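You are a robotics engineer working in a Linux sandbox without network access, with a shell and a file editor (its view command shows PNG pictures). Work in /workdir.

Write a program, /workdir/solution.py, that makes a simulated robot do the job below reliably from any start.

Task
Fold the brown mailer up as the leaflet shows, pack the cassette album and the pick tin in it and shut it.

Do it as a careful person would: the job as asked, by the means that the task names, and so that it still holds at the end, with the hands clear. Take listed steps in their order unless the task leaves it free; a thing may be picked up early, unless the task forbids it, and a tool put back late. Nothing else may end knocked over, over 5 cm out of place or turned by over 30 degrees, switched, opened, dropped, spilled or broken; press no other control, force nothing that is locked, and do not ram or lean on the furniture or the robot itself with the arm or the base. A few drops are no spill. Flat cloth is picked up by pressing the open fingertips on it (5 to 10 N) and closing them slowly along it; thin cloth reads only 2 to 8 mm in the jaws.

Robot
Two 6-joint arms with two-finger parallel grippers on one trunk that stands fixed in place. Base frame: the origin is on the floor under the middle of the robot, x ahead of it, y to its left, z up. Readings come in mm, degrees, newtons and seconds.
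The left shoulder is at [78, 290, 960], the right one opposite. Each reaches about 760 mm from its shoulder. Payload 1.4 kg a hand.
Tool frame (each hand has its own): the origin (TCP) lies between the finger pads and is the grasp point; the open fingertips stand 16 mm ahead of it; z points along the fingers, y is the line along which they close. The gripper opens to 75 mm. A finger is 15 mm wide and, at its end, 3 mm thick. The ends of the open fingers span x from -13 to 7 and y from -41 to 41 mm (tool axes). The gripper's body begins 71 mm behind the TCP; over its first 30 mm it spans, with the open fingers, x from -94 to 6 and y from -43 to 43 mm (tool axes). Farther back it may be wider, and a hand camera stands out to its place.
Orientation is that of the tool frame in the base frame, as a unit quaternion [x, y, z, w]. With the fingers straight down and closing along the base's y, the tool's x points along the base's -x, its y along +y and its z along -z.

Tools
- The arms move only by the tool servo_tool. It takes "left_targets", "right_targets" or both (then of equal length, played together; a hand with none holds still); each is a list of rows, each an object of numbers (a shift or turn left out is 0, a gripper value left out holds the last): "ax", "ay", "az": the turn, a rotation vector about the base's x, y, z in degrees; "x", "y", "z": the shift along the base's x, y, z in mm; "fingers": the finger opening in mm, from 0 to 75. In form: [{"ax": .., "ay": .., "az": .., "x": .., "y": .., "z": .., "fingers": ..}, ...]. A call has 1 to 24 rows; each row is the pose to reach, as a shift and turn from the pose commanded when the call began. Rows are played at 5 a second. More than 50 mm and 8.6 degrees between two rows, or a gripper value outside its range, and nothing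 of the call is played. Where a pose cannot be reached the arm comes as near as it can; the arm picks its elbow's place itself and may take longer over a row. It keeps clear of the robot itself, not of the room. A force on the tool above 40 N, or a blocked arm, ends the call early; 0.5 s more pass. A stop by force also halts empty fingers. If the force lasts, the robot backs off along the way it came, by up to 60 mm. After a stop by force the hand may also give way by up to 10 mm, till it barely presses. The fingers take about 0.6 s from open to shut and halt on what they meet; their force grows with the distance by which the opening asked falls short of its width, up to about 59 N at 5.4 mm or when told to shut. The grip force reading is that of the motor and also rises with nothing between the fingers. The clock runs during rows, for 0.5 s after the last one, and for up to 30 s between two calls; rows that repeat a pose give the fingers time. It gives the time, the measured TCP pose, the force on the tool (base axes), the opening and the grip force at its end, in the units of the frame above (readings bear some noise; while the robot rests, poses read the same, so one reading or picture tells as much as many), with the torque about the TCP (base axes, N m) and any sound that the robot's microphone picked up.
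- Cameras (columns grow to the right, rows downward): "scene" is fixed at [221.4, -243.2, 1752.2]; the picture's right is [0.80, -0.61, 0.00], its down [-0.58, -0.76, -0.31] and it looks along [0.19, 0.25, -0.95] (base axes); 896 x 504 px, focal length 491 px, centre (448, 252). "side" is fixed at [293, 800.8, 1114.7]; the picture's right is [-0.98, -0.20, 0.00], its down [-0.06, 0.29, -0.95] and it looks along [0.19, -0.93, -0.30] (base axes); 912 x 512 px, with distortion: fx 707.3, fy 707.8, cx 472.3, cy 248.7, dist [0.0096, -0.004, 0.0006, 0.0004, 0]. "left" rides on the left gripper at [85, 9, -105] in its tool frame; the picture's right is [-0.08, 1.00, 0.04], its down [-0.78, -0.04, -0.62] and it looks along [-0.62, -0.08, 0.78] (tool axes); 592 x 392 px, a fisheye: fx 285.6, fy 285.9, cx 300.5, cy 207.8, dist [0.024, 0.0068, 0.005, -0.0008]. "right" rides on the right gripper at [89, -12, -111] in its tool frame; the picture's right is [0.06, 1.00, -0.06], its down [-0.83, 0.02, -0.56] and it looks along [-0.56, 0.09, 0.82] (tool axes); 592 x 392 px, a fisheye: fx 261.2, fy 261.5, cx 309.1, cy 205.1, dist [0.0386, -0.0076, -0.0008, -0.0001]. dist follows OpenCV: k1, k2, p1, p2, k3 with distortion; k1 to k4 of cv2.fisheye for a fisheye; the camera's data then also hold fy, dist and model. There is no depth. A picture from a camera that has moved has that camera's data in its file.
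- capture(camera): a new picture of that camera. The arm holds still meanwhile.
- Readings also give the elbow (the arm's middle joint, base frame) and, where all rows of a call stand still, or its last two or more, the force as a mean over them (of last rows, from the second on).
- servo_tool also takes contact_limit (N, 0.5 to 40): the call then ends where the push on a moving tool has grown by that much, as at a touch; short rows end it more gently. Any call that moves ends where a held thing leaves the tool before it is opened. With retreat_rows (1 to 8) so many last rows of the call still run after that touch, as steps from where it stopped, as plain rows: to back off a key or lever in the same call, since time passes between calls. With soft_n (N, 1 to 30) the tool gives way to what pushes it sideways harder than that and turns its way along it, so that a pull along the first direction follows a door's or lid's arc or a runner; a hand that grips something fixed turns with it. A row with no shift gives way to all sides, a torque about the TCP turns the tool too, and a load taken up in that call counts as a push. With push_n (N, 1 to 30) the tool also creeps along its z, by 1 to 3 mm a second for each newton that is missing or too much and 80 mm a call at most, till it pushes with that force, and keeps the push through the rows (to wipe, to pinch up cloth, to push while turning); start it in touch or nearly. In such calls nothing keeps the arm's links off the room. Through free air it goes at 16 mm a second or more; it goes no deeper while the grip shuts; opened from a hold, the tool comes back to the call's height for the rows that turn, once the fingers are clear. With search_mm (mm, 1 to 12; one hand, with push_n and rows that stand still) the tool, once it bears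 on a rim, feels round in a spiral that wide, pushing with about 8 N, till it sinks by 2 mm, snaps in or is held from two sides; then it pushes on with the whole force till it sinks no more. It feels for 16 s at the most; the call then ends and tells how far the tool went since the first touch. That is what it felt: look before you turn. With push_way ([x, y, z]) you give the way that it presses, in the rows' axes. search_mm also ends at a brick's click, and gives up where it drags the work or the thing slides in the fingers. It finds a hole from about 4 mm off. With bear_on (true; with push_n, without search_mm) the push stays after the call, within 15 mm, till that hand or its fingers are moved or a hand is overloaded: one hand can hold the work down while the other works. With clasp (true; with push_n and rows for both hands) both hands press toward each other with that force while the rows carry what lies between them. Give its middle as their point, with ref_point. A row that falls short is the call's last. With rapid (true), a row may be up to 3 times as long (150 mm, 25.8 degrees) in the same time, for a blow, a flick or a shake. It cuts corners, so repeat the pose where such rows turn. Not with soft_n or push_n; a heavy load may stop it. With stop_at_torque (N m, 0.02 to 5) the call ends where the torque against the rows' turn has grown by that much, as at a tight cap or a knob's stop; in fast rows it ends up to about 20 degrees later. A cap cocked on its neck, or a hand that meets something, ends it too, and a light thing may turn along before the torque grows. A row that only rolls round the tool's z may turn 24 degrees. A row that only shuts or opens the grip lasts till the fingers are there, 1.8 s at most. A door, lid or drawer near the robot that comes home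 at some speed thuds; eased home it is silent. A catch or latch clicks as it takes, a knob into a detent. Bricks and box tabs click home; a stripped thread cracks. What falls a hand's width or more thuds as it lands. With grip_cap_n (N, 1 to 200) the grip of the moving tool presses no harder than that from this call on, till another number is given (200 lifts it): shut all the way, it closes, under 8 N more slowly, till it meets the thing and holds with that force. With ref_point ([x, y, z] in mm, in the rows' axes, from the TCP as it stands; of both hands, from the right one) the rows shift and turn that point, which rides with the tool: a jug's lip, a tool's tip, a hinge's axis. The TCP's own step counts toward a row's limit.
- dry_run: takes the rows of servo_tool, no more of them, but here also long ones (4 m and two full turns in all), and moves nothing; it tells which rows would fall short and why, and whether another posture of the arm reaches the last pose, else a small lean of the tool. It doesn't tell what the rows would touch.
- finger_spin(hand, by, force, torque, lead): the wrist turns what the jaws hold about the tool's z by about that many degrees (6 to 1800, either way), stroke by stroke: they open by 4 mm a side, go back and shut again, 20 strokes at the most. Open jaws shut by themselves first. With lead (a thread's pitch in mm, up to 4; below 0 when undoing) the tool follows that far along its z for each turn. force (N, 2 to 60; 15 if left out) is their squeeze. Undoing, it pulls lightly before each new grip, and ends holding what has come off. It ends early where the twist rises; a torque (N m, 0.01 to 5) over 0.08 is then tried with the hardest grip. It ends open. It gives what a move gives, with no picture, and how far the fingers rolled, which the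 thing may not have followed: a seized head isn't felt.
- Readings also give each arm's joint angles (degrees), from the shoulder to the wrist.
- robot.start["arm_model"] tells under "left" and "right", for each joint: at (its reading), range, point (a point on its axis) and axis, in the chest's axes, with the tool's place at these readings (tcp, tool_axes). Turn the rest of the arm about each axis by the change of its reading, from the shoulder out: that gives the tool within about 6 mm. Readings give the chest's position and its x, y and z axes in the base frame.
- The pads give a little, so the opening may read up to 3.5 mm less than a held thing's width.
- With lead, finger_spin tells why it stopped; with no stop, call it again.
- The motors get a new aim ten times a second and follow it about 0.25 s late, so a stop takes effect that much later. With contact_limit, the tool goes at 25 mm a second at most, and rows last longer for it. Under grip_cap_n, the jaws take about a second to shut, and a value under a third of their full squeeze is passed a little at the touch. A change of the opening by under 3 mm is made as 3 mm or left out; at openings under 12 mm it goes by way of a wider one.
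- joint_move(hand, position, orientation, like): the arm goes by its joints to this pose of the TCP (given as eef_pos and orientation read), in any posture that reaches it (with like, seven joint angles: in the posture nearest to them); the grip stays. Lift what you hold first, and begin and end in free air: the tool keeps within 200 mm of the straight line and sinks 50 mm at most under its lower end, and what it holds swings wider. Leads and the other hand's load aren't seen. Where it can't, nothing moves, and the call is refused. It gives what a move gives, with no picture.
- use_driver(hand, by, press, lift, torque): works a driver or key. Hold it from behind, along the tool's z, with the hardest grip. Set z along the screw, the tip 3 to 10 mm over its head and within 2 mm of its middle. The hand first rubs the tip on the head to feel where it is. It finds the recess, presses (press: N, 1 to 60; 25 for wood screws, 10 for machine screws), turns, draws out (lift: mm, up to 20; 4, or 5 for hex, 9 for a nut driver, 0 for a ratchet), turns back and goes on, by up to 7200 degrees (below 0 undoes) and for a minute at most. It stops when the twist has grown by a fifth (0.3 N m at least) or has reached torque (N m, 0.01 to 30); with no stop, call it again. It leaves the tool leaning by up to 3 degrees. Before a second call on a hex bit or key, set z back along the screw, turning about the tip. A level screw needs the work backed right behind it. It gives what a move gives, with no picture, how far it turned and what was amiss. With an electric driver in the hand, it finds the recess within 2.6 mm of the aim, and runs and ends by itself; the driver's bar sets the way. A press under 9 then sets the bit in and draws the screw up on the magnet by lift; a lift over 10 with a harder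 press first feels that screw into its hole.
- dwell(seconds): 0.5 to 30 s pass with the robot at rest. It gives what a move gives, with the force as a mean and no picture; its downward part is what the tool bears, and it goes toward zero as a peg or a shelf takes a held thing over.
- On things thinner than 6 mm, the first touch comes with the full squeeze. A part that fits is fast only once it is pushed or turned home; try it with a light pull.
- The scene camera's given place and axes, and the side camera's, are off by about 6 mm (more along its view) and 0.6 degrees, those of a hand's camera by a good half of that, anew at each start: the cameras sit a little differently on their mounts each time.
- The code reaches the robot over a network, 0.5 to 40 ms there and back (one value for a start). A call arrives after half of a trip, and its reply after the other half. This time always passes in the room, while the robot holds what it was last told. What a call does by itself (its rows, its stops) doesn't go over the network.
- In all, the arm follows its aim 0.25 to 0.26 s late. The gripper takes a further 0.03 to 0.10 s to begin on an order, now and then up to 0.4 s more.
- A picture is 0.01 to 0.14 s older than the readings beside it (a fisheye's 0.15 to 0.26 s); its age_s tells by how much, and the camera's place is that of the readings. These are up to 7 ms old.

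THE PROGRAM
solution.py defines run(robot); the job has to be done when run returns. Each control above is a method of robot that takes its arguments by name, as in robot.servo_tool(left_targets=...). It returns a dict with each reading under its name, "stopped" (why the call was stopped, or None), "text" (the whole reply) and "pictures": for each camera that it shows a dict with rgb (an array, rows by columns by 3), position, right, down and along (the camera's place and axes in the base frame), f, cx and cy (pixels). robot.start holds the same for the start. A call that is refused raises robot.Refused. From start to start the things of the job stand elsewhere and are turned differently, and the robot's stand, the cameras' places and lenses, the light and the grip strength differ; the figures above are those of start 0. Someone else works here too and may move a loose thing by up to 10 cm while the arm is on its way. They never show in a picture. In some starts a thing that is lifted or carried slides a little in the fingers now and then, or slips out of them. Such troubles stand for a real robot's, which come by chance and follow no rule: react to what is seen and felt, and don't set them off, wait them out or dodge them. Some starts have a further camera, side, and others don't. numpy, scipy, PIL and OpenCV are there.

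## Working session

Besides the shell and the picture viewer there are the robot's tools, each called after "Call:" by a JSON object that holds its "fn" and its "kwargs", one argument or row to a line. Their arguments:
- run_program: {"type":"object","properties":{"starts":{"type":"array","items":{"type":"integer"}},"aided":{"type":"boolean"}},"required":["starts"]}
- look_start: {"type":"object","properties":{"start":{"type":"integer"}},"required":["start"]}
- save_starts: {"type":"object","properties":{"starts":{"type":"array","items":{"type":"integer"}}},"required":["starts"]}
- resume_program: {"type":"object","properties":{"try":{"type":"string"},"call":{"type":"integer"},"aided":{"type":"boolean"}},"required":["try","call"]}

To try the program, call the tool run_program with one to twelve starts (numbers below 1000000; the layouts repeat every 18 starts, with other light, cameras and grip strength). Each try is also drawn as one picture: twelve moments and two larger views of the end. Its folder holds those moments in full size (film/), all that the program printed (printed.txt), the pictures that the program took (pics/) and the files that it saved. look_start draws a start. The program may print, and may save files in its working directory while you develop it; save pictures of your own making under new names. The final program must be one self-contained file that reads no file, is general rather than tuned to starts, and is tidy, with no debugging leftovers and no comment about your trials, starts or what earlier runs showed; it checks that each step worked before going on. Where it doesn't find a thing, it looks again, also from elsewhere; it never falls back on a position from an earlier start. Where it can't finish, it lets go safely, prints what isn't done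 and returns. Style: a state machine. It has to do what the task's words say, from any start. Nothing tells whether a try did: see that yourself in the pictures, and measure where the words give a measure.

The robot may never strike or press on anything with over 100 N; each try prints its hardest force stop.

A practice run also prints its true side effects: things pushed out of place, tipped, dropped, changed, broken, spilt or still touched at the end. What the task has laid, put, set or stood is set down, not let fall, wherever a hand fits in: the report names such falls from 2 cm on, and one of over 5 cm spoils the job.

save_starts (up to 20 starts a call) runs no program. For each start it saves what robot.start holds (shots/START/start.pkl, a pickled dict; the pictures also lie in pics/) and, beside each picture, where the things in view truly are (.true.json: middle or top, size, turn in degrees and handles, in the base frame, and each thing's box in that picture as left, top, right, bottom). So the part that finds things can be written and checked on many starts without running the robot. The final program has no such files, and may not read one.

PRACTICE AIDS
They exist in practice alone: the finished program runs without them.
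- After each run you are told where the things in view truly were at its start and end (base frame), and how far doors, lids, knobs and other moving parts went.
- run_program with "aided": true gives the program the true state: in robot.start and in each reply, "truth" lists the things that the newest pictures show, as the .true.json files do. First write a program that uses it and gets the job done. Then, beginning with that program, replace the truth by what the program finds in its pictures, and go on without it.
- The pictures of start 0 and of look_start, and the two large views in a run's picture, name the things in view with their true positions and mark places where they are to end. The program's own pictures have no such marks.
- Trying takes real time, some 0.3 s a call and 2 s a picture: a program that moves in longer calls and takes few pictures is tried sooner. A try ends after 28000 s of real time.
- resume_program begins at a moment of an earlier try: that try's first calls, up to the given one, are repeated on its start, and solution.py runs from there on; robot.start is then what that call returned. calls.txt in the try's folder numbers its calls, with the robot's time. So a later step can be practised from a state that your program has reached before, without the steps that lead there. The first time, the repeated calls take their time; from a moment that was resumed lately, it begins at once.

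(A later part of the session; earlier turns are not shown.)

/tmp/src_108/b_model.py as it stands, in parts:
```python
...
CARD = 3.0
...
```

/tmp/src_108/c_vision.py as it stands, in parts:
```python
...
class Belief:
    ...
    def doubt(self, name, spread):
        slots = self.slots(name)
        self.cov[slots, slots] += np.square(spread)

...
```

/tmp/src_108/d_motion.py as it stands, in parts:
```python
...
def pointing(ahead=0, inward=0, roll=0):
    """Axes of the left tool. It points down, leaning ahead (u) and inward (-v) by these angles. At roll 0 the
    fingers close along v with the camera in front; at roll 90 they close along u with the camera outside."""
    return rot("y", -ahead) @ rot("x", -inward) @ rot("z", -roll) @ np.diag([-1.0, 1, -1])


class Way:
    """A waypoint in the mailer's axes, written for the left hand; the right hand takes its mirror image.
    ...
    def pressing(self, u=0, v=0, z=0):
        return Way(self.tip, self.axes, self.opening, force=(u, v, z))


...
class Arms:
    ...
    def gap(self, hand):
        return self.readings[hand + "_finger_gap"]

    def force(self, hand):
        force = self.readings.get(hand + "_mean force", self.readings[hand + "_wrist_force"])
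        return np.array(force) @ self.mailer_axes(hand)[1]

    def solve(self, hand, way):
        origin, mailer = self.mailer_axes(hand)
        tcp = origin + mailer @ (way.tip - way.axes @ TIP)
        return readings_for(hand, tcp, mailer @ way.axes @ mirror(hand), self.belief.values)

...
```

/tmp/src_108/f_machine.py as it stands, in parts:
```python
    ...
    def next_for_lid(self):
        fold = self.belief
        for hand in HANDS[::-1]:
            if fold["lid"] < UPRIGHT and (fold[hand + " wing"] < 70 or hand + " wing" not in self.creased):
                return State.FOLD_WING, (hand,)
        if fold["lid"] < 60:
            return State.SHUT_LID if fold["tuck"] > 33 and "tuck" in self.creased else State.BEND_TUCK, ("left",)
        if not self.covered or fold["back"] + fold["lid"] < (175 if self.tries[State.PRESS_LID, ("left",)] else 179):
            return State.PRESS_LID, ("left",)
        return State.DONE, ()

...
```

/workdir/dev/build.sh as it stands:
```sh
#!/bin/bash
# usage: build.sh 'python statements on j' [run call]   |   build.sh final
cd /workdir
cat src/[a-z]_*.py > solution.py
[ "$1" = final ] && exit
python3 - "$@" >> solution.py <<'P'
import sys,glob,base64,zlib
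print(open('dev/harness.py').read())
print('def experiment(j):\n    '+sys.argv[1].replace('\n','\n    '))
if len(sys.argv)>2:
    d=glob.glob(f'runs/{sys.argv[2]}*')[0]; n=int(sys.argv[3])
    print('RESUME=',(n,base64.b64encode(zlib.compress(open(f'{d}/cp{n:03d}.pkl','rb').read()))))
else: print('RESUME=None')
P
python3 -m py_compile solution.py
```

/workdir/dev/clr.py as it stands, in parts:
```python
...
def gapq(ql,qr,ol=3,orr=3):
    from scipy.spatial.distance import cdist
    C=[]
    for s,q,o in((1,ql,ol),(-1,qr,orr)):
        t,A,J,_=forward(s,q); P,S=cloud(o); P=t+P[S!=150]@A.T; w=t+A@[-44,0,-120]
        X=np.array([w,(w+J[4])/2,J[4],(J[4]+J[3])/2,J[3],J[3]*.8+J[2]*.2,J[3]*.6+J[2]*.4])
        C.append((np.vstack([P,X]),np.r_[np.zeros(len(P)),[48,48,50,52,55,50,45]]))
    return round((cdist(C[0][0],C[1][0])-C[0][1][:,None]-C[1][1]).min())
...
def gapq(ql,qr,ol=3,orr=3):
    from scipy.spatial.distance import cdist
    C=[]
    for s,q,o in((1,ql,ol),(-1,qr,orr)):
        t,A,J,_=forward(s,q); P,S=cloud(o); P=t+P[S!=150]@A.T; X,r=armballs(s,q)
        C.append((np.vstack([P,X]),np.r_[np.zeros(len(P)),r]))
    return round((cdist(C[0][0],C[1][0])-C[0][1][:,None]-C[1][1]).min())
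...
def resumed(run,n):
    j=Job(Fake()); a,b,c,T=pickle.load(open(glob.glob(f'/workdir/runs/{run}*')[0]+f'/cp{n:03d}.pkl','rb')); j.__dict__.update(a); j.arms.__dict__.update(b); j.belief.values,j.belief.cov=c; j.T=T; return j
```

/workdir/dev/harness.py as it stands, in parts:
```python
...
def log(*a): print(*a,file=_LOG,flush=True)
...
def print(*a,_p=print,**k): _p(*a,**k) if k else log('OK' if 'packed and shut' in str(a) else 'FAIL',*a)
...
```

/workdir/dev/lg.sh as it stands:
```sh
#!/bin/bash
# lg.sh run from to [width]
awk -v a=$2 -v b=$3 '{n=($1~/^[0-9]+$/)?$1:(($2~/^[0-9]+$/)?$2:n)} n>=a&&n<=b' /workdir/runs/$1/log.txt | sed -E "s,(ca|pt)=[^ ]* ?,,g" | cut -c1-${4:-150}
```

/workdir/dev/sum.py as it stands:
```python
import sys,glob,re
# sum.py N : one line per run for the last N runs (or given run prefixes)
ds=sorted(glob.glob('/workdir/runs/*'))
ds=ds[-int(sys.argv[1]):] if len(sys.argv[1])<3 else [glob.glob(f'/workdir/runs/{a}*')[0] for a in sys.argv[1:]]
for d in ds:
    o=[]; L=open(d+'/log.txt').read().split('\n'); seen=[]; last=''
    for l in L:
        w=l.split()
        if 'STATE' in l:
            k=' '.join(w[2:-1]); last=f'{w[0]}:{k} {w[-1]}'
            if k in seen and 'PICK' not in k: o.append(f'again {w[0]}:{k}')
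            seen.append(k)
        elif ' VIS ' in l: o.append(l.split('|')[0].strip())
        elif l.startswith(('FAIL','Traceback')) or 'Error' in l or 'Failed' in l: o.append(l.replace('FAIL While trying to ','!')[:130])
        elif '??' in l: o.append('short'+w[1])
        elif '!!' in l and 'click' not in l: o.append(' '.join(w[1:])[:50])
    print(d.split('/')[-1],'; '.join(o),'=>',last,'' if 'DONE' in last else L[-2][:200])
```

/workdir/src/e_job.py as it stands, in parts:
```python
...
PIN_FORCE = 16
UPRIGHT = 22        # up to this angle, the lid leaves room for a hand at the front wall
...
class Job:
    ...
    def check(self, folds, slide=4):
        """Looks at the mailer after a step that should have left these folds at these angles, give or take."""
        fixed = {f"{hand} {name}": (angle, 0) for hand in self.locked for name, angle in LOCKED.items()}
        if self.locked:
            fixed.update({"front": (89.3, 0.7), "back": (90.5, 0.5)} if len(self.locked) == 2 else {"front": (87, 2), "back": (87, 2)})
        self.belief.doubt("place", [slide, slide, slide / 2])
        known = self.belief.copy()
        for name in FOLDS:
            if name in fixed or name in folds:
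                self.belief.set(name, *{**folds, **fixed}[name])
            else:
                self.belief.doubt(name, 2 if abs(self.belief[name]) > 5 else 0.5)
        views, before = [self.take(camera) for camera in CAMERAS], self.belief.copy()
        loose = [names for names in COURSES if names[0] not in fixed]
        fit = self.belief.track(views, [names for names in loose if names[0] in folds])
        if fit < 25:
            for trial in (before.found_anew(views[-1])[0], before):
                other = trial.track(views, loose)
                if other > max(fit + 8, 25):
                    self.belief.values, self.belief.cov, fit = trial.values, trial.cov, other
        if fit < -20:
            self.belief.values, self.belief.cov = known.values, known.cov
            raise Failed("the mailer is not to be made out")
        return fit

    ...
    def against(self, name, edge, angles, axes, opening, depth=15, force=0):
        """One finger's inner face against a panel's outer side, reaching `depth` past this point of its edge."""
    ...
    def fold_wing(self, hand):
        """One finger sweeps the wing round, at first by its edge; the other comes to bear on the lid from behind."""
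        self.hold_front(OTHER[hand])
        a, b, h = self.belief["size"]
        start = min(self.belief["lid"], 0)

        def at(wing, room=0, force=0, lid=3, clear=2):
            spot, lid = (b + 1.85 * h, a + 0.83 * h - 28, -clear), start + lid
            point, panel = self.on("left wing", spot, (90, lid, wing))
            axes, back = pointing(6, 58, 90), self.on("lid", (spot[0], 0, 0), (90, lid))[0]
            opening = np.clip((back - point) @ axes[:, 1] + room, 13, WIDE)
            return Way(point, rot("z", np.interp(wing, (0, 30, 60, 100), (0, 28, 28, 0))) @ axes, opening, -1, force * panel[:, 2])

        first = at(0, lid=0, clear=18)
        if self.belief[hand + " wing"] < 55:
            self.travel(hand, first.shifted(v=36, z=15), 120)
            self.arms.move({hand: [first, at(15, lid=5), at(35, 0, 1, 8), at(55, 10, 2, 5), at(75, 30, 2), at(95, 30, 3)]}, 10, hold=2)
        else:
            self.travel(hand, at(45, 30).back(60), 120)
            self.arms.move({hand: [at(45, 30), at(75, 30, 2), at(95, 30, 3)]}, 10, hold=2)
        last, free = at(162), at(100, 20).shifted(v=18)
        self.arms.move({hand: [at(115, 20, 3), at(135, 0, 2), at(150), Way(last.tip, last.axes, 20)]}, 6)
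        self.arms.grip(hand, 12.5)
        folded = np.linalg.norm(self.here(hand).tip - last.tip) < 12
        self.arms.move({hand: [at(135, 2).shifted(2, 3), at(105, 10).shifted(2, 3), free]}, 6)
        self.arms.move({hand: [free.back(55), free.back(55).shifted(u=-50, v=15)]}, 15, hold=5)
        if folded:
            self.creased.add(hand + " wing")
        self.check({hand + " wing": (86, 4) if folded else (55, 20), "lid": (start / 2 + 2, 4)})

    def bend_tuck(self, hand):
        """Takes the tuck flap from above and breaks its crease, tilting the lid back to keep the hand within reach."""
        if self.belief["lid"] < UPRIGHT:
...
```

```bash
cd /workdir && dev/lg.sh $(ls runs | tail -1) 416 560 120 | grep -v "travel\|hold_front"; python3 dev/sum.py 1
```

```text
416 lower_lid l(8 -2 134) g31 e(11 -2 8) F(3 1 6)  bm=[413,-18,746]-89/0 rwt=81 F=90 rlw=78 L=23 T=138
417 ll r(-70 155 64) g4 e(10 1 4) F(0 0 -1)  rlw=79 L=24
420 leave_lid l(47 0 245) g75 e(0 0 2) F(-3 2 -1)  bm=[426,-20,746]-88/0 rlw=76 B=90 L=10 T=83
FAIL While trying to shut the lid: forced
420 STATE RECOVER t=897
421 let_go l(47 2 245) g75 e(0 2 0) F(3 -1 1)  
423 let_go l(49 30 283) g75 e(1 1 2) F(-2 1 -1) M1  
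424 let_go r(5 200 111) g60 e(0 -1 0) F(-1 0 1)  
426 let_go r(-4 222 153) g72 e(-2 -1 3) F(0 0 -1)  
431 VIS 67 e(4 -1 -1) llw:96/86 | F:88 B:91 L:9 T:81 lfe:90 lbe:90 llw:96 low:90 lwt:80 liw:99 rfe:90 rbe:90 rlw:80 row:
431 STATE FOLD_WING right t=910
435 drag l(-61 44 35) g2 e(1 3 1) F(-1 1 0)  bm=[415,-25,746]-89/0 F=89
438 VIS 45 e(4 -2 0) llw:97/86 | F:89 |  1s
442 VIS 44 e(4 -1 0) llw:98/86 | F:89 |  1s
444 fold_wing r(58 82 121) g67 e(1 -2 4) F(-2 1 0)  rlw=104 L=9
   !! 445 stopped in row 9 (right hand): the held thing left the tool; the commanded pose is now the
445 fold_wing r(59 57 116) g20 e(6 7 1) F(0 2 1)  bm=[420,-20,746]-85/0 rlw=143 B=89 L=6
   !! 446 stopped in row 2 (right hand): the held thing left the tool; the commanded pose is now the
447 fold_wing r(51 99 117) g56 e(-1 1 1) F(0 0 0)  bm=[420,-19,746]-85/0 rlw=84 B=90 L=10 T=81
448 fold_wing r(-3 161 145) g56 e(-2 1 -1) F(2 0 0)  
451 VIS 42 e(4 -4 -1) llw:100/86 | rlw:86 L:9 |  3s
451 STATE FOLD_WING left t=949
452 let_go l(-62 46 35) g2 e(1 -1 2) F(2 -1 3)  bm=[420,-20,746]-85/0 
454 let_go l(-65 83 76) g33 e(-2 2 -2) F(1 -1 -1)  
462 VIS 46 e(4 -2 0) llw:98/86 | F:89 |  1s
464 fold_wing l(62 82 122) g66 e(5 -3 4) F(-2 1 0)  llw=110 L=8
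465 fold_wing l(59 55 116) g20 e(6 4 0) F(-3 11 3)  bm=[425,-27,746]-90/0 B=89 llw=143 L=6
   !! 466 stopped in row 2 (left hand): the held thing left the tool; the commanded pose is now the 
467 fold_wing l(52 98 115) g56 e(0 0 -2) F(1 -1 -2)  bm=[422,-26,746]-88/0 rlw=83 B=90 llw=90 L=9
468 fold_wing l(-2 159 145) g56 e(-2 -1 -1) F(1 0 0)  
471 SEE 43 e(4 -2 0)  | llw:88 L:8 |  3s
471 STATE SHUT_LID left t=986
472 let_go r(-63 43 32) g2 e(1 -1 1) F(1 2 6)  
474 let_go r(-61 78 75) g32 e(3 1 0) F(1 0 -1)  
478 SEE 65 e(3 -2 -1)  |  |  1s
480 shut_lid r(-67 12 23) g2 e(4 -3 3) F(-1 0 1)  
482 squeeze_tuck l(35 4 152) g54 e(4 4 2) F(-1 1 3)  L=16 T=117
483 squeeze_tuck l(22 -1 142) g30 e(4 2 1) F(2 -1 2)  bm=[421,-27,746]-87/0 B=91 L=17 T=139
484 lower_lid l(-5 3 125) g30 e(-2 3 -1) F(1 -1 3)  bm=[418,-23,746]-87/0 F=90 rlw=86 L=35 T=138
485 shut_lid r(-77 155 65) g2 e(6 0 5) F(1 -1 -2)  
487 lower_lid l(-15 4 112) g30 e(-1 4 -2) F(-1 0 5)  rlw=88 L=46
488 lower_lid l(-31 3 68) g30 e(-3 3 -7) F(0 0 2)  bm=[420,-23,746]-87/0 rlw=89 L=78 T=137
489 shut_lid l(-47 2 78) g66 e(8 2 1) F(0 1 2)  bm=[419,-25,746]-85/0 L=77 T=100
490 press_home l(-55 4 57) g66 e(0 4 -1) F(-1 2 11)  bm=[415,-23,746]-85/0 F=89 L=91 T=89
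491 press_home l(-51 0 69) g66 e(4 0 3) F(1 -1 0)  
492 unpin l(-43 -1 133) g66 e(8 -1 4) F(-1 0 -1)  
497 SEE 58 e(1 -2 -1)  | L:89 T:88 | l=[806,-44,877]-80/0 3s
499 STATE DONE t=1042
OK The mailer is folded, packed and shut.
END bm=[415,-23,746]-85/0 riw=99 rwt=81 rfe=90 liw=99 row=90 lwt=80 low=90 rbe=90 lfe=90 F=89 rlw=89 B=91 lbe=90 llw=90 
112_start35 !shut the lid: forced; 431 VIS 67 e(4 -1 -1) llw:96/86; 438 VIS 45 e(4 -2 0) llw:97/86; 442 VIS 44 e(4 -1 0) llw:98/86; 445 stopped in row 9 (right hand): the held thing ; 446 stopped in row 2 (right hand): the held thing ; 451 VIS 42 e(4 -4 -1) llw:100/86; 462 VIS 46 e(4 -2 0) llw:98/86; 466 stopped in row 2 (left hand): the held thing l; again 471:SHUT_LID left => 499:DONE t=1042 
```

```bash
cd /workdir && python3 - <<'P'
from dev.ed import *
rep('''        if folded:
            self.creased.add(hand + " wing")
        self.check({hand + " wing": (86, 4) if folded else (55, 20), "lid": (start / 2 + 2, 4)})
''','''        self.check({hand + " wing": (86, 4) if folded else (55, 20), "lid": (start / 2 + 2, 4)})
        if folded and self.belief[hand + " wing"] > 70:
            self.creased.add(hand + " wing")
''')
rep('''        self.belief.doubt("place", [slide, slide, slide / 2])
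''','''        fixed.update({wing: (86, 2) for wing in self.creased - {"tuck"}})
        self.belief.doubt("place", [slide, slide, slide / 2])
''')
rep('''if fold["lid"] < UPRIGHT and (fold[hand + " wing"] < 70 or hand + " wing" not in self.creased):''','''if fold["lid"] < UPRIGHT and hand + " wing" not in self.creased:''','f_machine.py')
P
sed -n '/def hook_wing/,/def drag/p;/def fold_front(/,/def fold_front_ear/p' src/e_job.py; dev/lg.sh 108_start36 36 75 110; dev/lg.sh 108_start39 122 130 200
```

```text
    def hook_wing(self):
        a, b, h = self.belief["size"]
        u = 2 * b + 1.19 * h - 1
        hook = self.leaning("right", lambda lean: [Way((u, a - 30, 50), pointing(lean))], 5)[0]
        pins = [Way((u - 22, v, CARD), rot("z", -swing) @ pointing(lean), WIDE)
                for swing, v in ((0, 40), (25, 45), (50, 55)) for lean in range(5, 42, 6)]
        merits = [min(self.arms.margin("left", [pin]), 5)
                  + min(room_between(*self.arms.balls("left", pin), *self.arms.balls("right", hook)), 35) / 10 for pin in pins]
        self.pin("left", pins[np.argmax(merits)], force=(0, -3, -18))
        self.hook("right", (u, a - 11), (0, 1), 0.83 * h, hook.axes, 11)
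        self.unpin("left", 60)
        self.check({"right wing": (25, 10)})

    def take_wing(self):
        """Pinches the lid's wing. Gives the grip as a function of the back wall's angle and the wing's."""
        a, b, h = self.belief["size"]
        back = self.belief["back"]

        def grip(lean, wall, wing=42, opening=0):
            point = (b + 1.83 * h + 5, a + 0.83 * h - 33, CARD / 2)
            return Way(*self.on("left wing", point, (wall, 0, wing), rot("x", -90) @ pointing(lean)), opening)

        def approach(lean):
            return [grip(lean, back, 40, 36).shifted(v=28), grip(lean, back, 40, 36)]

        lean = max(range(-8, 33, 4), key=lambda lean: min(self.arms.margin("right", approach(lean) + [grip(lean, 30)]), 5))
        self.travel("right", approach(lean)[0], 50)
        self.arms.move({"right": approach(lean)[1:]}, 10, hold=2)
        self.pinch("right", "wing")
        return partial(grip, lean)

    def lift_lid(self):
        """Raises lid and back wall by the wing, and draws the mailer by it to where both hands reach all of it."""
        flat = self.belief["back"] < 15
        if flat:
            self.pin("left", Way((-12, 55, CARD), pointing(0, 20, 90), 65))
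        grip, rest = self.take_wing(), max(self.belief["back"], 30)
        if flat:
            rise = [grip(wall) for wall in range(10, 86, 5)]
            rise = [way for k, way in enumerate(rise) if self.arms.margin("right", rise[:k + 1]) > 2 or k < 5]
            self.arms.move({"right": rise}, 15, hold=12)
            self.arms.move({"right": rise[:3:-1] + [grip(30, 72)]}, 15, hold=5)
            self.arms.move({"right": [grip(30)]}, 15)
            self.unpin("left", 60)
        self.step_aside("left")
        self.drag("right", grip(rest), {"back": (rest, 4), "right wing": (42, 3)})
        self.let_go("right", 46, 42)
        self.check({"right wing": (36, 5), "back": (rest - 3, 5), "lid": (0, 2)}, 8)

    def drag(self, hand, way, folds):
    def fold_front(self):
        a, b, h = self.belief["size"]
        hold = Way((b - 22, 25, CARD), pointing(9, 36, 90))

        def before(wall, force=0):
            axes = pointing(*(np.interp(wall, (50, 110), keys) for keys in ((36, 48), (22, 36))), 90)
            return self.against("front", (1 - b - h, 37), [wall], axes, np.interp(wall, (110, 145), (34, 20)), 12, force)

        def sweep(walls, forces, hold_rows=0):
            ways = [before(wall, force) for wall, force in zip(walls, forces)]
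            self.arms.move({"left": ways, "right": [hold.pressing(-0.8 * way.force[0], 0, -PIN_FORCE) for way in ways]}, 8, hold_rows)

        self.pin("right", hold, 85)
        self.travel("left", before(self.belief["front"] - 12), 60)
        sweep((60, 75, 90), (1, 2, 3), 2)
        sweep((100, 115, 130), (4, 5, 5), 2)
        sweep((145, 155), (5, 5), 20)
        sweep((145, 130, 115, 100, 85), (3, 2, 1, 0, 0))
        self.arms.move({"left": [before(75).shifted(-25, 0, 50)]}, 15, hold=5)
        self.unpin("right", 80)
        self.check({"front": (85, 5), **both("front ear", -15, 4)}, 6)

    def fold_front_ear(self, hand):
37 let_go l(98 340 100) g47 e(1 0 0) F(0 0 -1)  
38 THING cassette (501 364 737 -179 0 112 18 70) fit 0.54 0.71 e(1 7 0) tilt 0
38 STATE HOOK_WING t=74
39 travel l(162 54 13) g73 e(0 -1 -2) F(0 0 1)  
40 pin l(158 58 0) g73 e(-3 3 -3) F(-6 2 20)  bm=[387,23,739]-93/0
41 travel r(179 111 16) g40 e(-5 4 -2) F(0 0 1)  
44 SEE 24 e(0 0 0)  |  |  29s
45 hook r(183 106 4) g40 e(0 0 1) F(0 1 7)  
46 hook r(181 110 3) g40 e(-2 2 1) F(-5 3 9)  
47 hook r(183 112 3) g40 e(0 1 1) F(-5 1 9)  
48 hook r(183 114 4) g40 e(0 1 1) F(0 0 10)  
49 hook r(182 115 4) g40 e(-1 -1 1) F(-3 0 9)  
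50 hook r(179 118 2) g40 e(-4 0 -1) F(-3 0 7)  
51 hook r(179 109 4) g41 e(-5 -7 3) F(-1 7 7)  
52 hook r(188 75 49) g40 e(5 -17 5) F(-3 2 0)  bm=[388,23,739]-93/0 rlw=14
53 hook r(185 119 43) g40 e(2 -3 -1) F(3 -1 -1)  
54 unpin l(163 59 64) g73 e(5 0 3) F(0 0 -1)  
57 SEE 40 e(0 0 0)  | rlw:11 |  3s
57 STATE HOOK_WING t=138
58 travel l(161 58 15) g73 e(0 3 0) F(0 0 1)  
59 pin l(158 56 1) g73 e(-3 1 -2) F(-1 7 21)  
60 travel r(185 104 19) g40 e(2 -2 1) F(0 0 1)  
63 SEE 24 e(0 -1 0)  |  |  31s
64 hook r(183 107 3) g40 e(0 1 1) F(-4 1 8)  rlw=0
65 hook r(182 109 3) g40 e(-1 1 1) F(-3 1 7)  
66 hook r(182 111 3) g40 e(-1 1 1) F(-1 0 12)  
67 hook r(181 114 3) g40 e(-2 1 1) F(-1 0 11)  
68 hook r(179 118 1) g40 e(-4 2 -1) F(-4 1 6)  rlw=8
69 hook r(179 109 3) g41 e(-4 -7 2) F(-5 9 5)  
70 hook r(184 81 46) g40 e(1 -11 2) F(-3 3 -1)  bm=[388,22,739]-93/0 rlw=71
71 hook r(182 123 41) g40 e(-1 1 -2) F(3 -1 -1)  rlw=35
72 unpin l(162 55 65) g73 e(3 -2 4) F(0 -1 -1)  
75 SEE 41 e(0 0 0)  | rlw:36 |  2s
75 STATE LIFT_LID t=200
122 SEE 74 e(0 -1 0)  | F:56 B:70 |  3s
122 STATE FOLD_FRONT t=253
123 travel r(33 26 14) g3 e(-1 1 -1) F(0 0 1)  
124 pin r(30 27 2) g3 e(-4 2 -1) F(-3 5 24)  
125 travel l(-79 38 36) g34 e(-2 1 -2) F(0 0 1)  
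126 sweep l(-48 41 54) g34 e(-1 4 -3) F(-3 0 1) r(29 27 1) g3 e(-5 2 -2) F(-2 5 25)  F=84
127 sweep l(-22 39 41) g26 e(0 2 -5) F(-5 2 3) r(27 27 0) g3 e(-7 2 -3) F(0 6 24)  low=0 F=132
   !! 128 stopped in row 4 (right hand): the force on the tool passed its limit at 40 N (the reading
128 sweep l(-16 38 38) g20 e(-5 1 8) F(-3 2 1) r(34 25 5) g3 e(0 0 2) F(-1 3 8)  bm=[403,-11,741]-92/0 lfe=-6 rfe=-6 F=136
FAIL While trying to fold up the front wall: a move was stopped: stopped in row 4 (right hand): the force on the tool passed its limit at 40 N (the readings are from after the stop); the commanded pos
128 STATE RECOVER t=269
129 let_go l(-16 39 39) g20 e(0 1 1) F(-3 3 0)  lfe=-4 rfe=-4
```

```bash
cd /workdir && for d in runs/108_* runs/103_*; do grep " sweep " $d/log.txt | sed -n 3p | sed -E "s,(ca|pt|bm)=[^ ]* ?,,g" | cut -c1-120; done; grep -h "force on the tool" runs/{093,096,103,108}*/log.txt | cut -c1-70
```

```text
109 sweep l(-8 37 32) g20 e(1 0 0) F(-11 7 12) r(34 30 0) g2 e(-2 5 -3) F(0 3 19)  rfe=-28 F=147 lfe=-28
127 sweep l(-19 39 31) g19 e(2 2 1) F(-12 7 14) r(41 31 -1) g3 e(-1 6 -4) F(1 3 17)  rfe=-28 F=146 lfe=-28
137 sweep l(-8 38 31) g20 e(0 1 0) F(-11 7 12) r(33 26 0) g2 e(-1 1 -3) F(-1 4 19)  lfe=-28 F=147 rfe=-28
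153 sweep l(-5 38 33) g20 e(2 1 2) F(-10 5 11) r(29 29 -2) g3 e(-3 4 -5) F(2 2 15)  lfe=-22 F=144 rfe=-22 B=69
110 sweep l(-9 40 31) g20 e(3 3 -1) F(-12 7 12) r(35 28 0) g3 e(-3 3 -3) F(0 4 22)  lfe=-37 rfe=-37 F=149
132 sweep l(-6 38 34) g20 e(6 1 2) F(-9 6 11) r(33 28 0) g3 e(-6 3 -3) F(1 2 18)  rfe=-32 lfe=-32 F=148 B=68
132 sweep l(-8 38 33) g20 e(1 1 2) F(-11 6 12) r(36 24 1) g2 e(1 -1 -2) F(1 4 20)  rfe=-30 F=147 lfe=-30
128 sweep l(-16 38 38) g20 e(-5 1 8) F(-3 2 1) r(34 25 5) g3 e(0 0 2) F(-1 3 8)  lfe=-6 rfe=-6 F=136
109 sweep l(-3 39 33) g20 e(4 2 1) F(-10 7 12) r(33 28 2) g2 e(-1 3 -1) F(0 2 16)  lfe=-30 rfe=-30 F=148 B=69
127 sweep l(-11 39 29) g19 e(1 2 0) F(-12 7 13) r(32 29 1) g3 e(-2 4 -2) F(0 5 20)  rfe=-28 F=146 lfe=-28
108 sweep l(-9 42 33) g20 e(2 5 2) F(-11 6 11) r(34 29 0) g3 e(-3 4 -3) F(-1 5 23)  rfe=-31 F=148 lfe=-31
142 sweep l(-12 38 33) g20 e(2 1 2) F(-11 6 11) r(35 28 0) g4 e(-5 3 -3) F(0 4 19)  rfe=-30 F=148 lfe=-30
128 sweep l(-9 39 30) g20 e(1 2 -2) F(-11 7 12) r(35 27 2) g3 e(-2 2 -1) F(-1 6 24)  rfe=-35 F=149 B=68 lfe=-35
119 sweep l(-14 37 30) g20 e(0 0 0) F(-10 5 12) r(35 28 1) g3 e(-2 3 -2) F(2 2 16)  lfe=-24 F=145 rfe=-24
109 sweep l(-5 40 32) g19 e(3 3 0) F(-10 6 11) r(36 28 1) g2 e(1 3 -2) F(-1 4 19)  lfe=-28 F=147 B=69 rfe=-28
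127 sweep l(-18 37 31) g20 e(3 0 2) F(-10 6 12) r(42 30 0) g3 e(-1 5 -3) F(0 2 19)  rfe=-28 F=146 lfe=-28
129 sweep l(-16 39 33) g19 e(2 2 2) F(-11 6 12) r(42 28 1) g3 e(0 3 -2) F(0 3 20)  rfe=-28 F=147 lfe=-28
137 sweep l(-8 39 32) g20 e(0 2 1) F(-11 7 11) r(32 29 1) g2 e(-2 4 -2) F(1 3 19)  lfe=-28 F=146 rfe=-28
130 sweep l(-7 40 32) g20 e(0 3 -1) F(-11 7 13) r(32 29 1) g3 e(-4 4 -2) F(0 4 20)  lfe=-29 rfe=-29 F=147
110 sweep l(-7 38 31) g20 e(1 1 1) F(-9 6 10) r(28 30 -2) g4 e(-4 5 -5) F(2 1 16)  lfe=-21 F=144 rfe=-21
138 sweep l(-6 39 33) g19 e(3 2 3) F(-10 5 12) r(34 27 1) g4 e(1 2 -2) F(0 4 22)  rfe=-28 F=147 lfe=-28
128 sweep l(-12 38 34) g20 e(0 1 2) F(-10 6 11) r(34 28 0) g2 e(-3 3 -3) F(0 2 18)  lfe=-28 rfe=-28 F=146 B=69
132 sweep l(-10 41 34) g20 e(2 4 2) F(-9 5 11) r(38 27 0) g3 e(-2 2 -3) F(1 3 17)  lfe=-28 F=147 rfe=-28
   !! 134 stopped in row 4 (right hand): the force on the tool passed 
FAIL While trying to fold up the front wall: a move was stopped: stopp
   !! 400 stopped in row 10 (left hand): the force on the tool passed 
FAIL While trying to shut the lid: a move was stopped: stopped in row 
   !! 351 stopped in row 6 (left hand): the force on the tool passed i
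FAIL While trying to pack the cassette: a move was stopped: stopped in
   !! 587 stopped in row 15 (left hand): the force on the tool passed 
FAIL While trying to shut the lid: a move was stopped: stopped in row 
   !! 668 stopped in row 15 (left hand): the force on the tool passed 
FAIL While trying to fold in the lid's right wing: a move was stopped:
   !! 128 stopped in row 4 (right hand): the force on the tool passed 
FAIL While trying to fold up the front wall: a move was stopped: stopp
```

```bash
cd /workdir && grep -l "134 stopped in row 4" runs/*/log.txt; python3 - <<'P'
from dev.clr import *
for d in sorted(glob.glob('runs/108_*')):
    name=d.split('/')[1]; L=[l for l in open(d+'/log.txt') if ' sweep ' in l]; n=int(L[1].split()[0])
    j=resumed(name,n); a,b,h=j.belief['size']
    hold = Way((b - 22, 25, CARD), pointing(9, 36, 90))
    def before(wall, force=0):
        axes = pointing(*(np.interp(wall, (50, 110), keys) for keys in ((36, 48), (22, 36))), 90)
        return j.against("front", (1 - b - h, 37), [wall], axes, np.interp(wall, (110, 145), (34, 20)), 12, force)
    o=[]
    for w in (130,145,155):
        wl=before(w,5); wr=hold.pressing(-.8*wl.force[0],0,-16)
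        o.append((gap(j,wl,wr),gapq(j.arms.solve('left',wl)[0],j.arms.solve('right',hold)[0],20,3)))
    print(name,np.round([a,b,h]),j.belief['place'],o)
P
grep -B3 -A3 "^128" runs/108_start39/calls.txt | cut -c1-400
```

```text
runs/096_start19/log.txt
108_start22 [102.  57.  61.] [406.9  -3.3  -1.2] [(31, 26), (32, 27), (32, 27)]
108_start23 [97. 65. 55.] [416.9  -7.5  -0.9] [(41, 51), (45, 52), (47, 53)]
108_start26 [99. 56. 60.] [399.4  -5.5  -0.4] [(32, 25), (30, 25), (28, 26)]
108_start28 [100.  54.  58.] [397.3  -9.8  -1.3] [(36, 32), (33, 33), (30, 34)]
108_start32 [102.  60.  60.] [404.2 -18.2  -1.2] [(37, 32), (35, 33), (31, 33)]
108_start35 [94. 62. 62.] [419.9 -26.8  -0.2] [(40, 36), (40, 37), (39, 37)]
108_start36 [98. 57. 59.] [396.5 -10.6  -0.7] [(39, 31), (35, 31), (31, 31)]
108_start39 [100.  56.  57.] [399.4  -8.2  -1.2] [(44, 39), (38, 38), (36, 37)]
108_start43 [100.  56.  61.] [394.2 -15.7  -1. ] [(33, 24), (34, 24), (31, 25)]
108_start47 [93. 56. 55.] [388.2  -8.5  -0.5] [(41, 37), (39, 37), (37, 37)]
108_start51 [96. 60. 60.] [397.2  -7.5  -1. ] [(42, 39), (41, 39), (39, 39)]
108_start52 [98. 62. 60.] [412.7 -10.4  -2.3] [(37, 36), (38, 36), (38, 37)]
125 263.6 s servo_tool
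126 265.7 s servo_tool
127 267.7 s servo_tool
128 268.9 s servo_tool
129 270.0 s servo_tool
130 271.3 s servo_tool
131 273.5 s servo_tool
```

```bash
cd /workdir && python3 - <<'P'
from dev.ed import *
rep('hold.pressing(-0.8 * way.force[0], 0, -PIN_FORCE)','hold.pressing(-0.8 * way.force[0], 0, -13)')
P
dev/build.sh 'j.run()'
```

```text
(no output)
```

Call:
{"fn": "run_program", "kwargs": {
  "starts": [55,56,60,63,66,67,59,64,65,71,57,68],
  "aided": true
}}

```text
start 55: the program ran to its end; ended at 798 s after 377 calls; force stops 0; side effects: none; picture: runs/113_start55/film.png
truly, at the start (base frame, mm): brown mailer middle [449.0, -113.0, 750.0], turned -90.0 degrees; cassette album middle [571.0, 206.0, 782.0], turned -89.0 degrees; brown mailer inside top [453.0, -113.0, 751.0], turned -90.0 degrees; pick tin middle [613.0, -450.0, 756.0], turned -142.0 degrees; brown mailer right inner wall middle [451.0, -301.0, 750.0], turned to 0.0 degrees (shut 90.0, open 0.0); brown mailer right front ear middle [363.0, -228.0, 750.0], turned to -0.0 degrees (shut 90.0, open 0.0); brown mailer right wall top middle [450.0, -268.0, 750.0], turned to 0.0 degrees (shut 90.0, open 0.0); brown mailer left inner wall middle [447.0, 75.0, 750.0], turned to 0.0 degrees (shut 90.0, open 0.0); hi-hat stand top cymbal middle [382.0, 816.0, 869.0], slid to -0.0 (shut 0.0, open 28.0); brown mailer right outer wall middle [450.0, -235.0, 750.0], turned to -0.0 degrees (shut 90.0, open 0.0); brown mailer left wall top middle [448.0, 42.0, 750.0], turned to 0.0 degrees (shut 90.0, open 0.0)
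truly, at the end (base frame, mm): brown mailer middle [418.0, -20.0, 750.0], turned -87.0 degrees; cassette album middle [434.0, -20.0, 760.0], turned -85.0 degrees; brown mailer inside top [422.0, -20.0, 751.0], turned -87.0 degrees; pick tin middle [427.0, -26.0, 776.0], turned -179.0 degrees; brown mailer right wall top middle [422.0, -108.0, 810.0], turned to 81.4 degrees (shut 90.0, open 0.0); brown mailer right front ear middle [389.0, -110.0, 779.0], turned to 89.5 degrees (shut 90.0, open 0.0); brown mailer right outer wall middle [422.0, -112.0, 780.0], turned to 89.6 degrees (shut 90.0, open 0.0); brown mailer right inner wall middle [422.0, -105.0, 781.0], turned to 97.8 degrees (shut 90.0, open 0.0); brown mailer right lid wing middle [422.0, -100.0, 785.0], turned to 90.0 degrees (shut 90.0, open 0.0); brown mailer right back ear middle [454.0, -107.0, 778.0], turned to 89.5 degrees (shut 90.0, open 0.0); brown mailer left wall top middle [414.0, 68.0, 810.0], turned to 79.7 degrees (shut 90.0, open 0.0); brown mailer left front ear middle [382.0, 66.0, 779.0], turned to 89.5 degrees (shut 90.0, open 0.0); brown mailer left outer wall middle [414.0, 71.0, 780.0], turned to 89.6 degrees (shut 90.0, open 0.0); brown mailer left inner wall middle [415.0, 64.0, 781.0], turned to 99.5 degrees (shut 90.0, open 0.0); brown mailer left lid wing middle [415.0, 60.0, 785.0], turned to 89.0 degrees (shut 90.0, open 0.0); hi-hat stand top cymbal middle [382.0, 816.0, 869.0], slid to -0.0 (shut 0.0, open 28.0)
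truly, parts that move: brown mailer right inner wall turns from 90 (shut) to 0 (open) degrees: 0 at the start, -3.7 to 110.4 on the way, 97.8 at the end; brown mailer right front ear turns from 90 (shut) to 0 (open) degrees: -0 at the start, -31.9 to 157 on the way, 89.5 at the end; brown mailer right wall top turns from 90 (shut) to 0 (open) degrees: 0 at the start, 0 to 105.5 on the way, 81.4 at the end; brown mailer left inner wall turns from 90 (shut) to 0 (open) degrees: 0 at the start, -3.5 to 107.9 on the way, 99.5 at the end; hi-hat stand top cymbal slides from 0 (shut) to 28 (open) mm: -0 at the start, -0 to -0 on the way, -0 at the end; brown mailer right outer wall turns from 90 (shut) to 0 (open) degrees: -0 at the start, -0 to 90.4 on the way, 89.6 at the end; brown mailer left wall top turns from 90 (shut) to 0 (open) degrees: 0 at the start, 0 to 101.5 on the way, 79.7 at the end; brown mailer front wall turns from 90 (shut) to 0 (open) degrees: 0 at the start, 0 to 147.9 on the way, 89.2 at the end

start 56: the program ran to its end; ended at 930 s after 444 calls; force stops 0; side effects: none; picture: runs/113_start56/film.png
truly, at the start (base frame, mm): brown mailer middle [336.0, 31.0, 732.0], turned -83.0 degrees; cassette album middle [438.0, 333.0, 764.0], turned -77.0 degrees; brown mailer inside top [340.0, 32.0, 733.0], turned -83.0 degrees; pick tin middle [485.0, -269.0, 738.0], turned -80.0 degrees; brown mailer right outer wall middle [352.0, -93.0, 732.0], turned to -0.0 degrees (shut 90.0, open 0.0); brown mailer right wall top middle [356.0, -123.0, 732.0], turned to 0.0 degrees (shut 90.0, open 0.0); brown mailer right front ear middle [267.0, -99.0, 732.0], turned to -0.0 degrees (shut 90.0, open 0.0); brown mailer right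 inner wall middle [360.0, -153.0, 732.0], turned to 0.0 degrees (shut 90.0, open 0.0); brown mailer right back ear middle [436.0, -77.0, 732.0], turned to 0.0 degrees (shut 90.0, open 0.0); brown mailer front wall middle [251.0, 20.0, 732.0], turned to 0.0 degrees (shut 90.0, open 0.0); brown mailer left outer wall middle [320.0, 155.0, 732.0], turned to -0.0 degrees (shut 90.0, open 0.0); brown mailer left wall top middle [316.0, 186.0, 732.0], turned to 0.0 degrees (shut 90.0, open 0.0); brown mailer left front ear middle [236.0, 139.0, 732.0], turned to -0.0 degrees (shut 90.0, open 0.0); brown mailer back wall middle [422.0, 42.0, 732.0], turned to -0.0 degrees (shut 90.0, open 0.0); brown mailer left inner wall middle [312.0, 216.0, 732.0], turned to 0.0 degrees (shut 90.0, open 0.0); brown mailer left back ear middle [405.0, 161.0, 732.0], turned to 0.0 degrees (shut 90.0, open 0.0)
truly, at the end (base frame, mm): brown mailer middle [411.0, 1.0, 732.0], turned -90.0 degrees; cassette album middle [427.0, 3.0, 742.0], turned 90.0 degrees; brown mailer inside top [415.0, 1.0, 733.0], turned -90.0 degrees; pick tin middle [416.0, -1.0, 758.0], turned -1.0 degrees; brown mailer left wall top middle [410.0, 95.0, 788.0], turned to 80.1 degrees (shut 90.0, open 0.0); brown mailer left front ear middle [377.0, 94.0, 759.0], turned to 89.5 degrees (shut 90.0, open 0.0); brown mailer right wall top middle [412.0, -93.0, 788.0], turned to 79.6 degrees (shut 90.0, open 0.0); brown mailer right front ear middle [379.0, -93.0, 759.0], turned to 89.5 degrees (shut 90.0, open 0.0); brown mailer left outer wall middle [410.0, 98.0, 760.0], turned to 89.6 degrees (shut 90.0, open 0.0); brown mailer right outer wall middle [412.0, -97.0, 760.0], turned to 89.6 degrees (shut 90.0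, open 0.0); brown mailer left inner wall middle [410.0, 91.0, 761.0], turned to 99.1 degrees (shut 90.0, open 0.0); brown mailer left lid wing middle [411.0, 87.0, 765.0], turned to 88.9 degrees (shut 90.0, open 0.0); brown mailer right inner wall middle [412.0, -89.0, 761.0], turned to 99.5 degrees (shut 90.0, open 0.0); brown mailer right lid wing middle [412.0, -85.0, 765.0], turned to 88.9 degrees (shut 90.0, open 0.0); brown mailer left back ear middle [443.0, 95.0, 758.0], turned to 89.5 degrees (shut 90.0, open 0.0); brown mailer right back ear middle [444.0, -93.0, 758.0], turned to 89.5 degrees (shut 90.0, open 0.0)
truly, parts that move: brown mailer right outer wall turns from 90 (shut) to 0 (open) degrees: -0 at the start, -0 to 90.6 on the way, 89.6 at the end; brown mailer right wall top turns from 90 (shut) to 0 (open) degrees: 0 at the start, 0 to 104.4 on the way, 79.6 at the end; brown mailer right front ear turns from 90 (shut) to 0 (open) degrees: -0 at the start, -26.5 to 156.2 on the way, 89.5 at the end; brown mailer right inner wall turns from 90 (shut) to 0 (open) degrees: 0 at the start, -3.7 to 110.5 on the way, 99.5 at the end; brown mailer right back ear turns from 90 (shut) to 0 (open) degrees: 0 at the start, -12 to 151.3 on the way, 89.5 at the end; brown mailer front wall turns from 90 (shut) to 0 (open) degrees: 0 at the start, 0 to 145.9 on the way, 89.3 at the end; brown mailer left outer wall turns from 90 (shut) to 0 (open) degrees: -0 at the start, -0 to 90.6 on the way, 89.6 at the end; brown mailer left wall top turns from 90 (shut) to 0 (open) degrees: 0 at the start, 0 to 103.2 on the way, 80.1 at the end

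start 60: the program ran to its end; ended at 908 s after 431 calls; force stops 0; side effects: none; picture: runs/113_start60/film.png
truly, at the start (base frame, mm): brown mailer middle [357.0, 89.0, 749.0], turned -93.0 degrees; cassette album middle [508.0, 390.0, 781.0], turned -86.0 degrees; brown mailer inside top [361.0, 89.0, 750.0], turned -93.0 degrees; pick tin middle [443.0, -272.0, 755.0], turned -27.0 degrees; brown mailer left inner wall middle [368.0, 268.0, 749.0], turned to 0.0 degrees (shut 90.0, open 0.0); brown mailer left front ear middle [274.0, 207.0, 749.0], turned to -0.0 degrees (shut 90.0, open 0.0); brown mailer left wall top middle [366.0, 237.0, 749.0], turned to 0.0 degrees (shut 90.0, open 0.0); brown mailer right inner wall middle [346.0, -90.0, 749.0], turned to 0.0 degrees (shut 90.0, open 0.0); brown mailer left outer wall middle [364.0, 206.0, 749.0], turned to 0.0 degrees (shut 90.0, open 0.0); brown mailer right wall top middle [348.0, -59.0, 749.0], turned to 0.0 degrees (shut 90.0, open 0.0); brown mailer right outer wall middle [350.0, -28.0, 749.0], turned to 0.0 degrees (shut 90.0, open 0.0)
truly, at the end (base frame, mm): brown mailer middle [423.0, 17.0, 749.0], turned -90.0 degrees; cassette album middle [442.0, 20.0, 759.0], turned -88.0 degrees; brown mailer inside top [427.0, 17.0, 750.0], turned -90.0 degrees; pick tin middle [428.0, 17.0, 776.0], turned 2.0 degrees; brown mailer left wall top middle [423.0, 102.0, 805.0], turned to 80.3 degrees (shut 90.0, open 0.0); brown mailer left front ear middle [388.0, 102.0, 776.0], turned to 89.5 degrees (shut 90.0, open 0.0); brown mailer left outer wall middle [423.0, 105.0, 777.0], turned to 89.6 degrees (shut 90.0, open 0.0); brown mailer left inner wall middle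 [423.0, 98.0, 778.0], turned to 98.9 degrees (shut 90.0, open 0.0); brown mailer left lid wing middle [423.0, 94.0, 782.0], turned to 88.9 degrees (shut 90.0, open 0.0); brown mailer right wall top middle [423.0, -69.0, 805.0], turned to 80.6 degrees (shut 90.0, open 0.0); brown mailer right front ear middle [387.0, -69.0, 776.0], turned to 89.5 degrees (shut 90.0, open 0.0); brown mailer left back ear middle [458.0, 102.0, 775.0], turned to 89.6 degrees (shut 90.0, open 0.0); brown mailer right outer wall middle [423.0, -72.0, 777.0], turned to 89.6 degrees (shut 90.0, open 0.0); brown mailer right inner wall middle [423.0, -65.0, 778.0], turned to 98.6 degrees (shut 90.0, open 0.0); brown mailer right lid wing middle [422.0, -61.0, 782.0], turned to 88.9 degrees (shut 90.0, open 0.0); brown mailer right back ear middle [457.0, -69.0, 775.0], turned to 89.6 degrees (shut 90.0, open 0.0)
truly, parts that move: brown mailer left inner wall turns from 90 (shut) to 0 (open) degrees: 0 at the start, -3.1 to 109.4 on the way, 98.9 at the end; brown mailer left front ear turns from 90 (shut) to 0 (open) degrees: -0 at the start, -26.4 to 157.7 on the way, 89.5 at the end; brown mailer left wall top turns from 90 (shut) to 0 (open) degrees: 0 at the start, 0 to 100.1 on the way, 80.3 at the end; brown mailer right inner wall turns from 90 (shut) to 0 (open) degrees: 0 at the start, -3.4 to 110.4 on the way, 98.6 at the end; brown mailer left outer wall turns from 90 (shut) to 0 (open) degrees: 0 at the start, 0 to 90.6 on the way, 89.6 at the end; brown mailer right wall top turns from 90 (shut) to 0 (open) degrees: 0 at the start, 0 to 103.4 on the way, 80.6 at the end; brown mailer right outer wall turns from 90 (shut) to 0 (open) degrees: 0 at the start, 0 to 91 on the way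, 89.6 at the end; brown mailer left back ear turns from 90 (shut) to 0 (open) degrees: 0 at the start, -5.1 to 150.1 on the way, 89.6 at the end

start 63: the program ran to its end; ended at 861 s after 403 calls; force stops 0; side effects: none; picture: runs/113_start63/film.png
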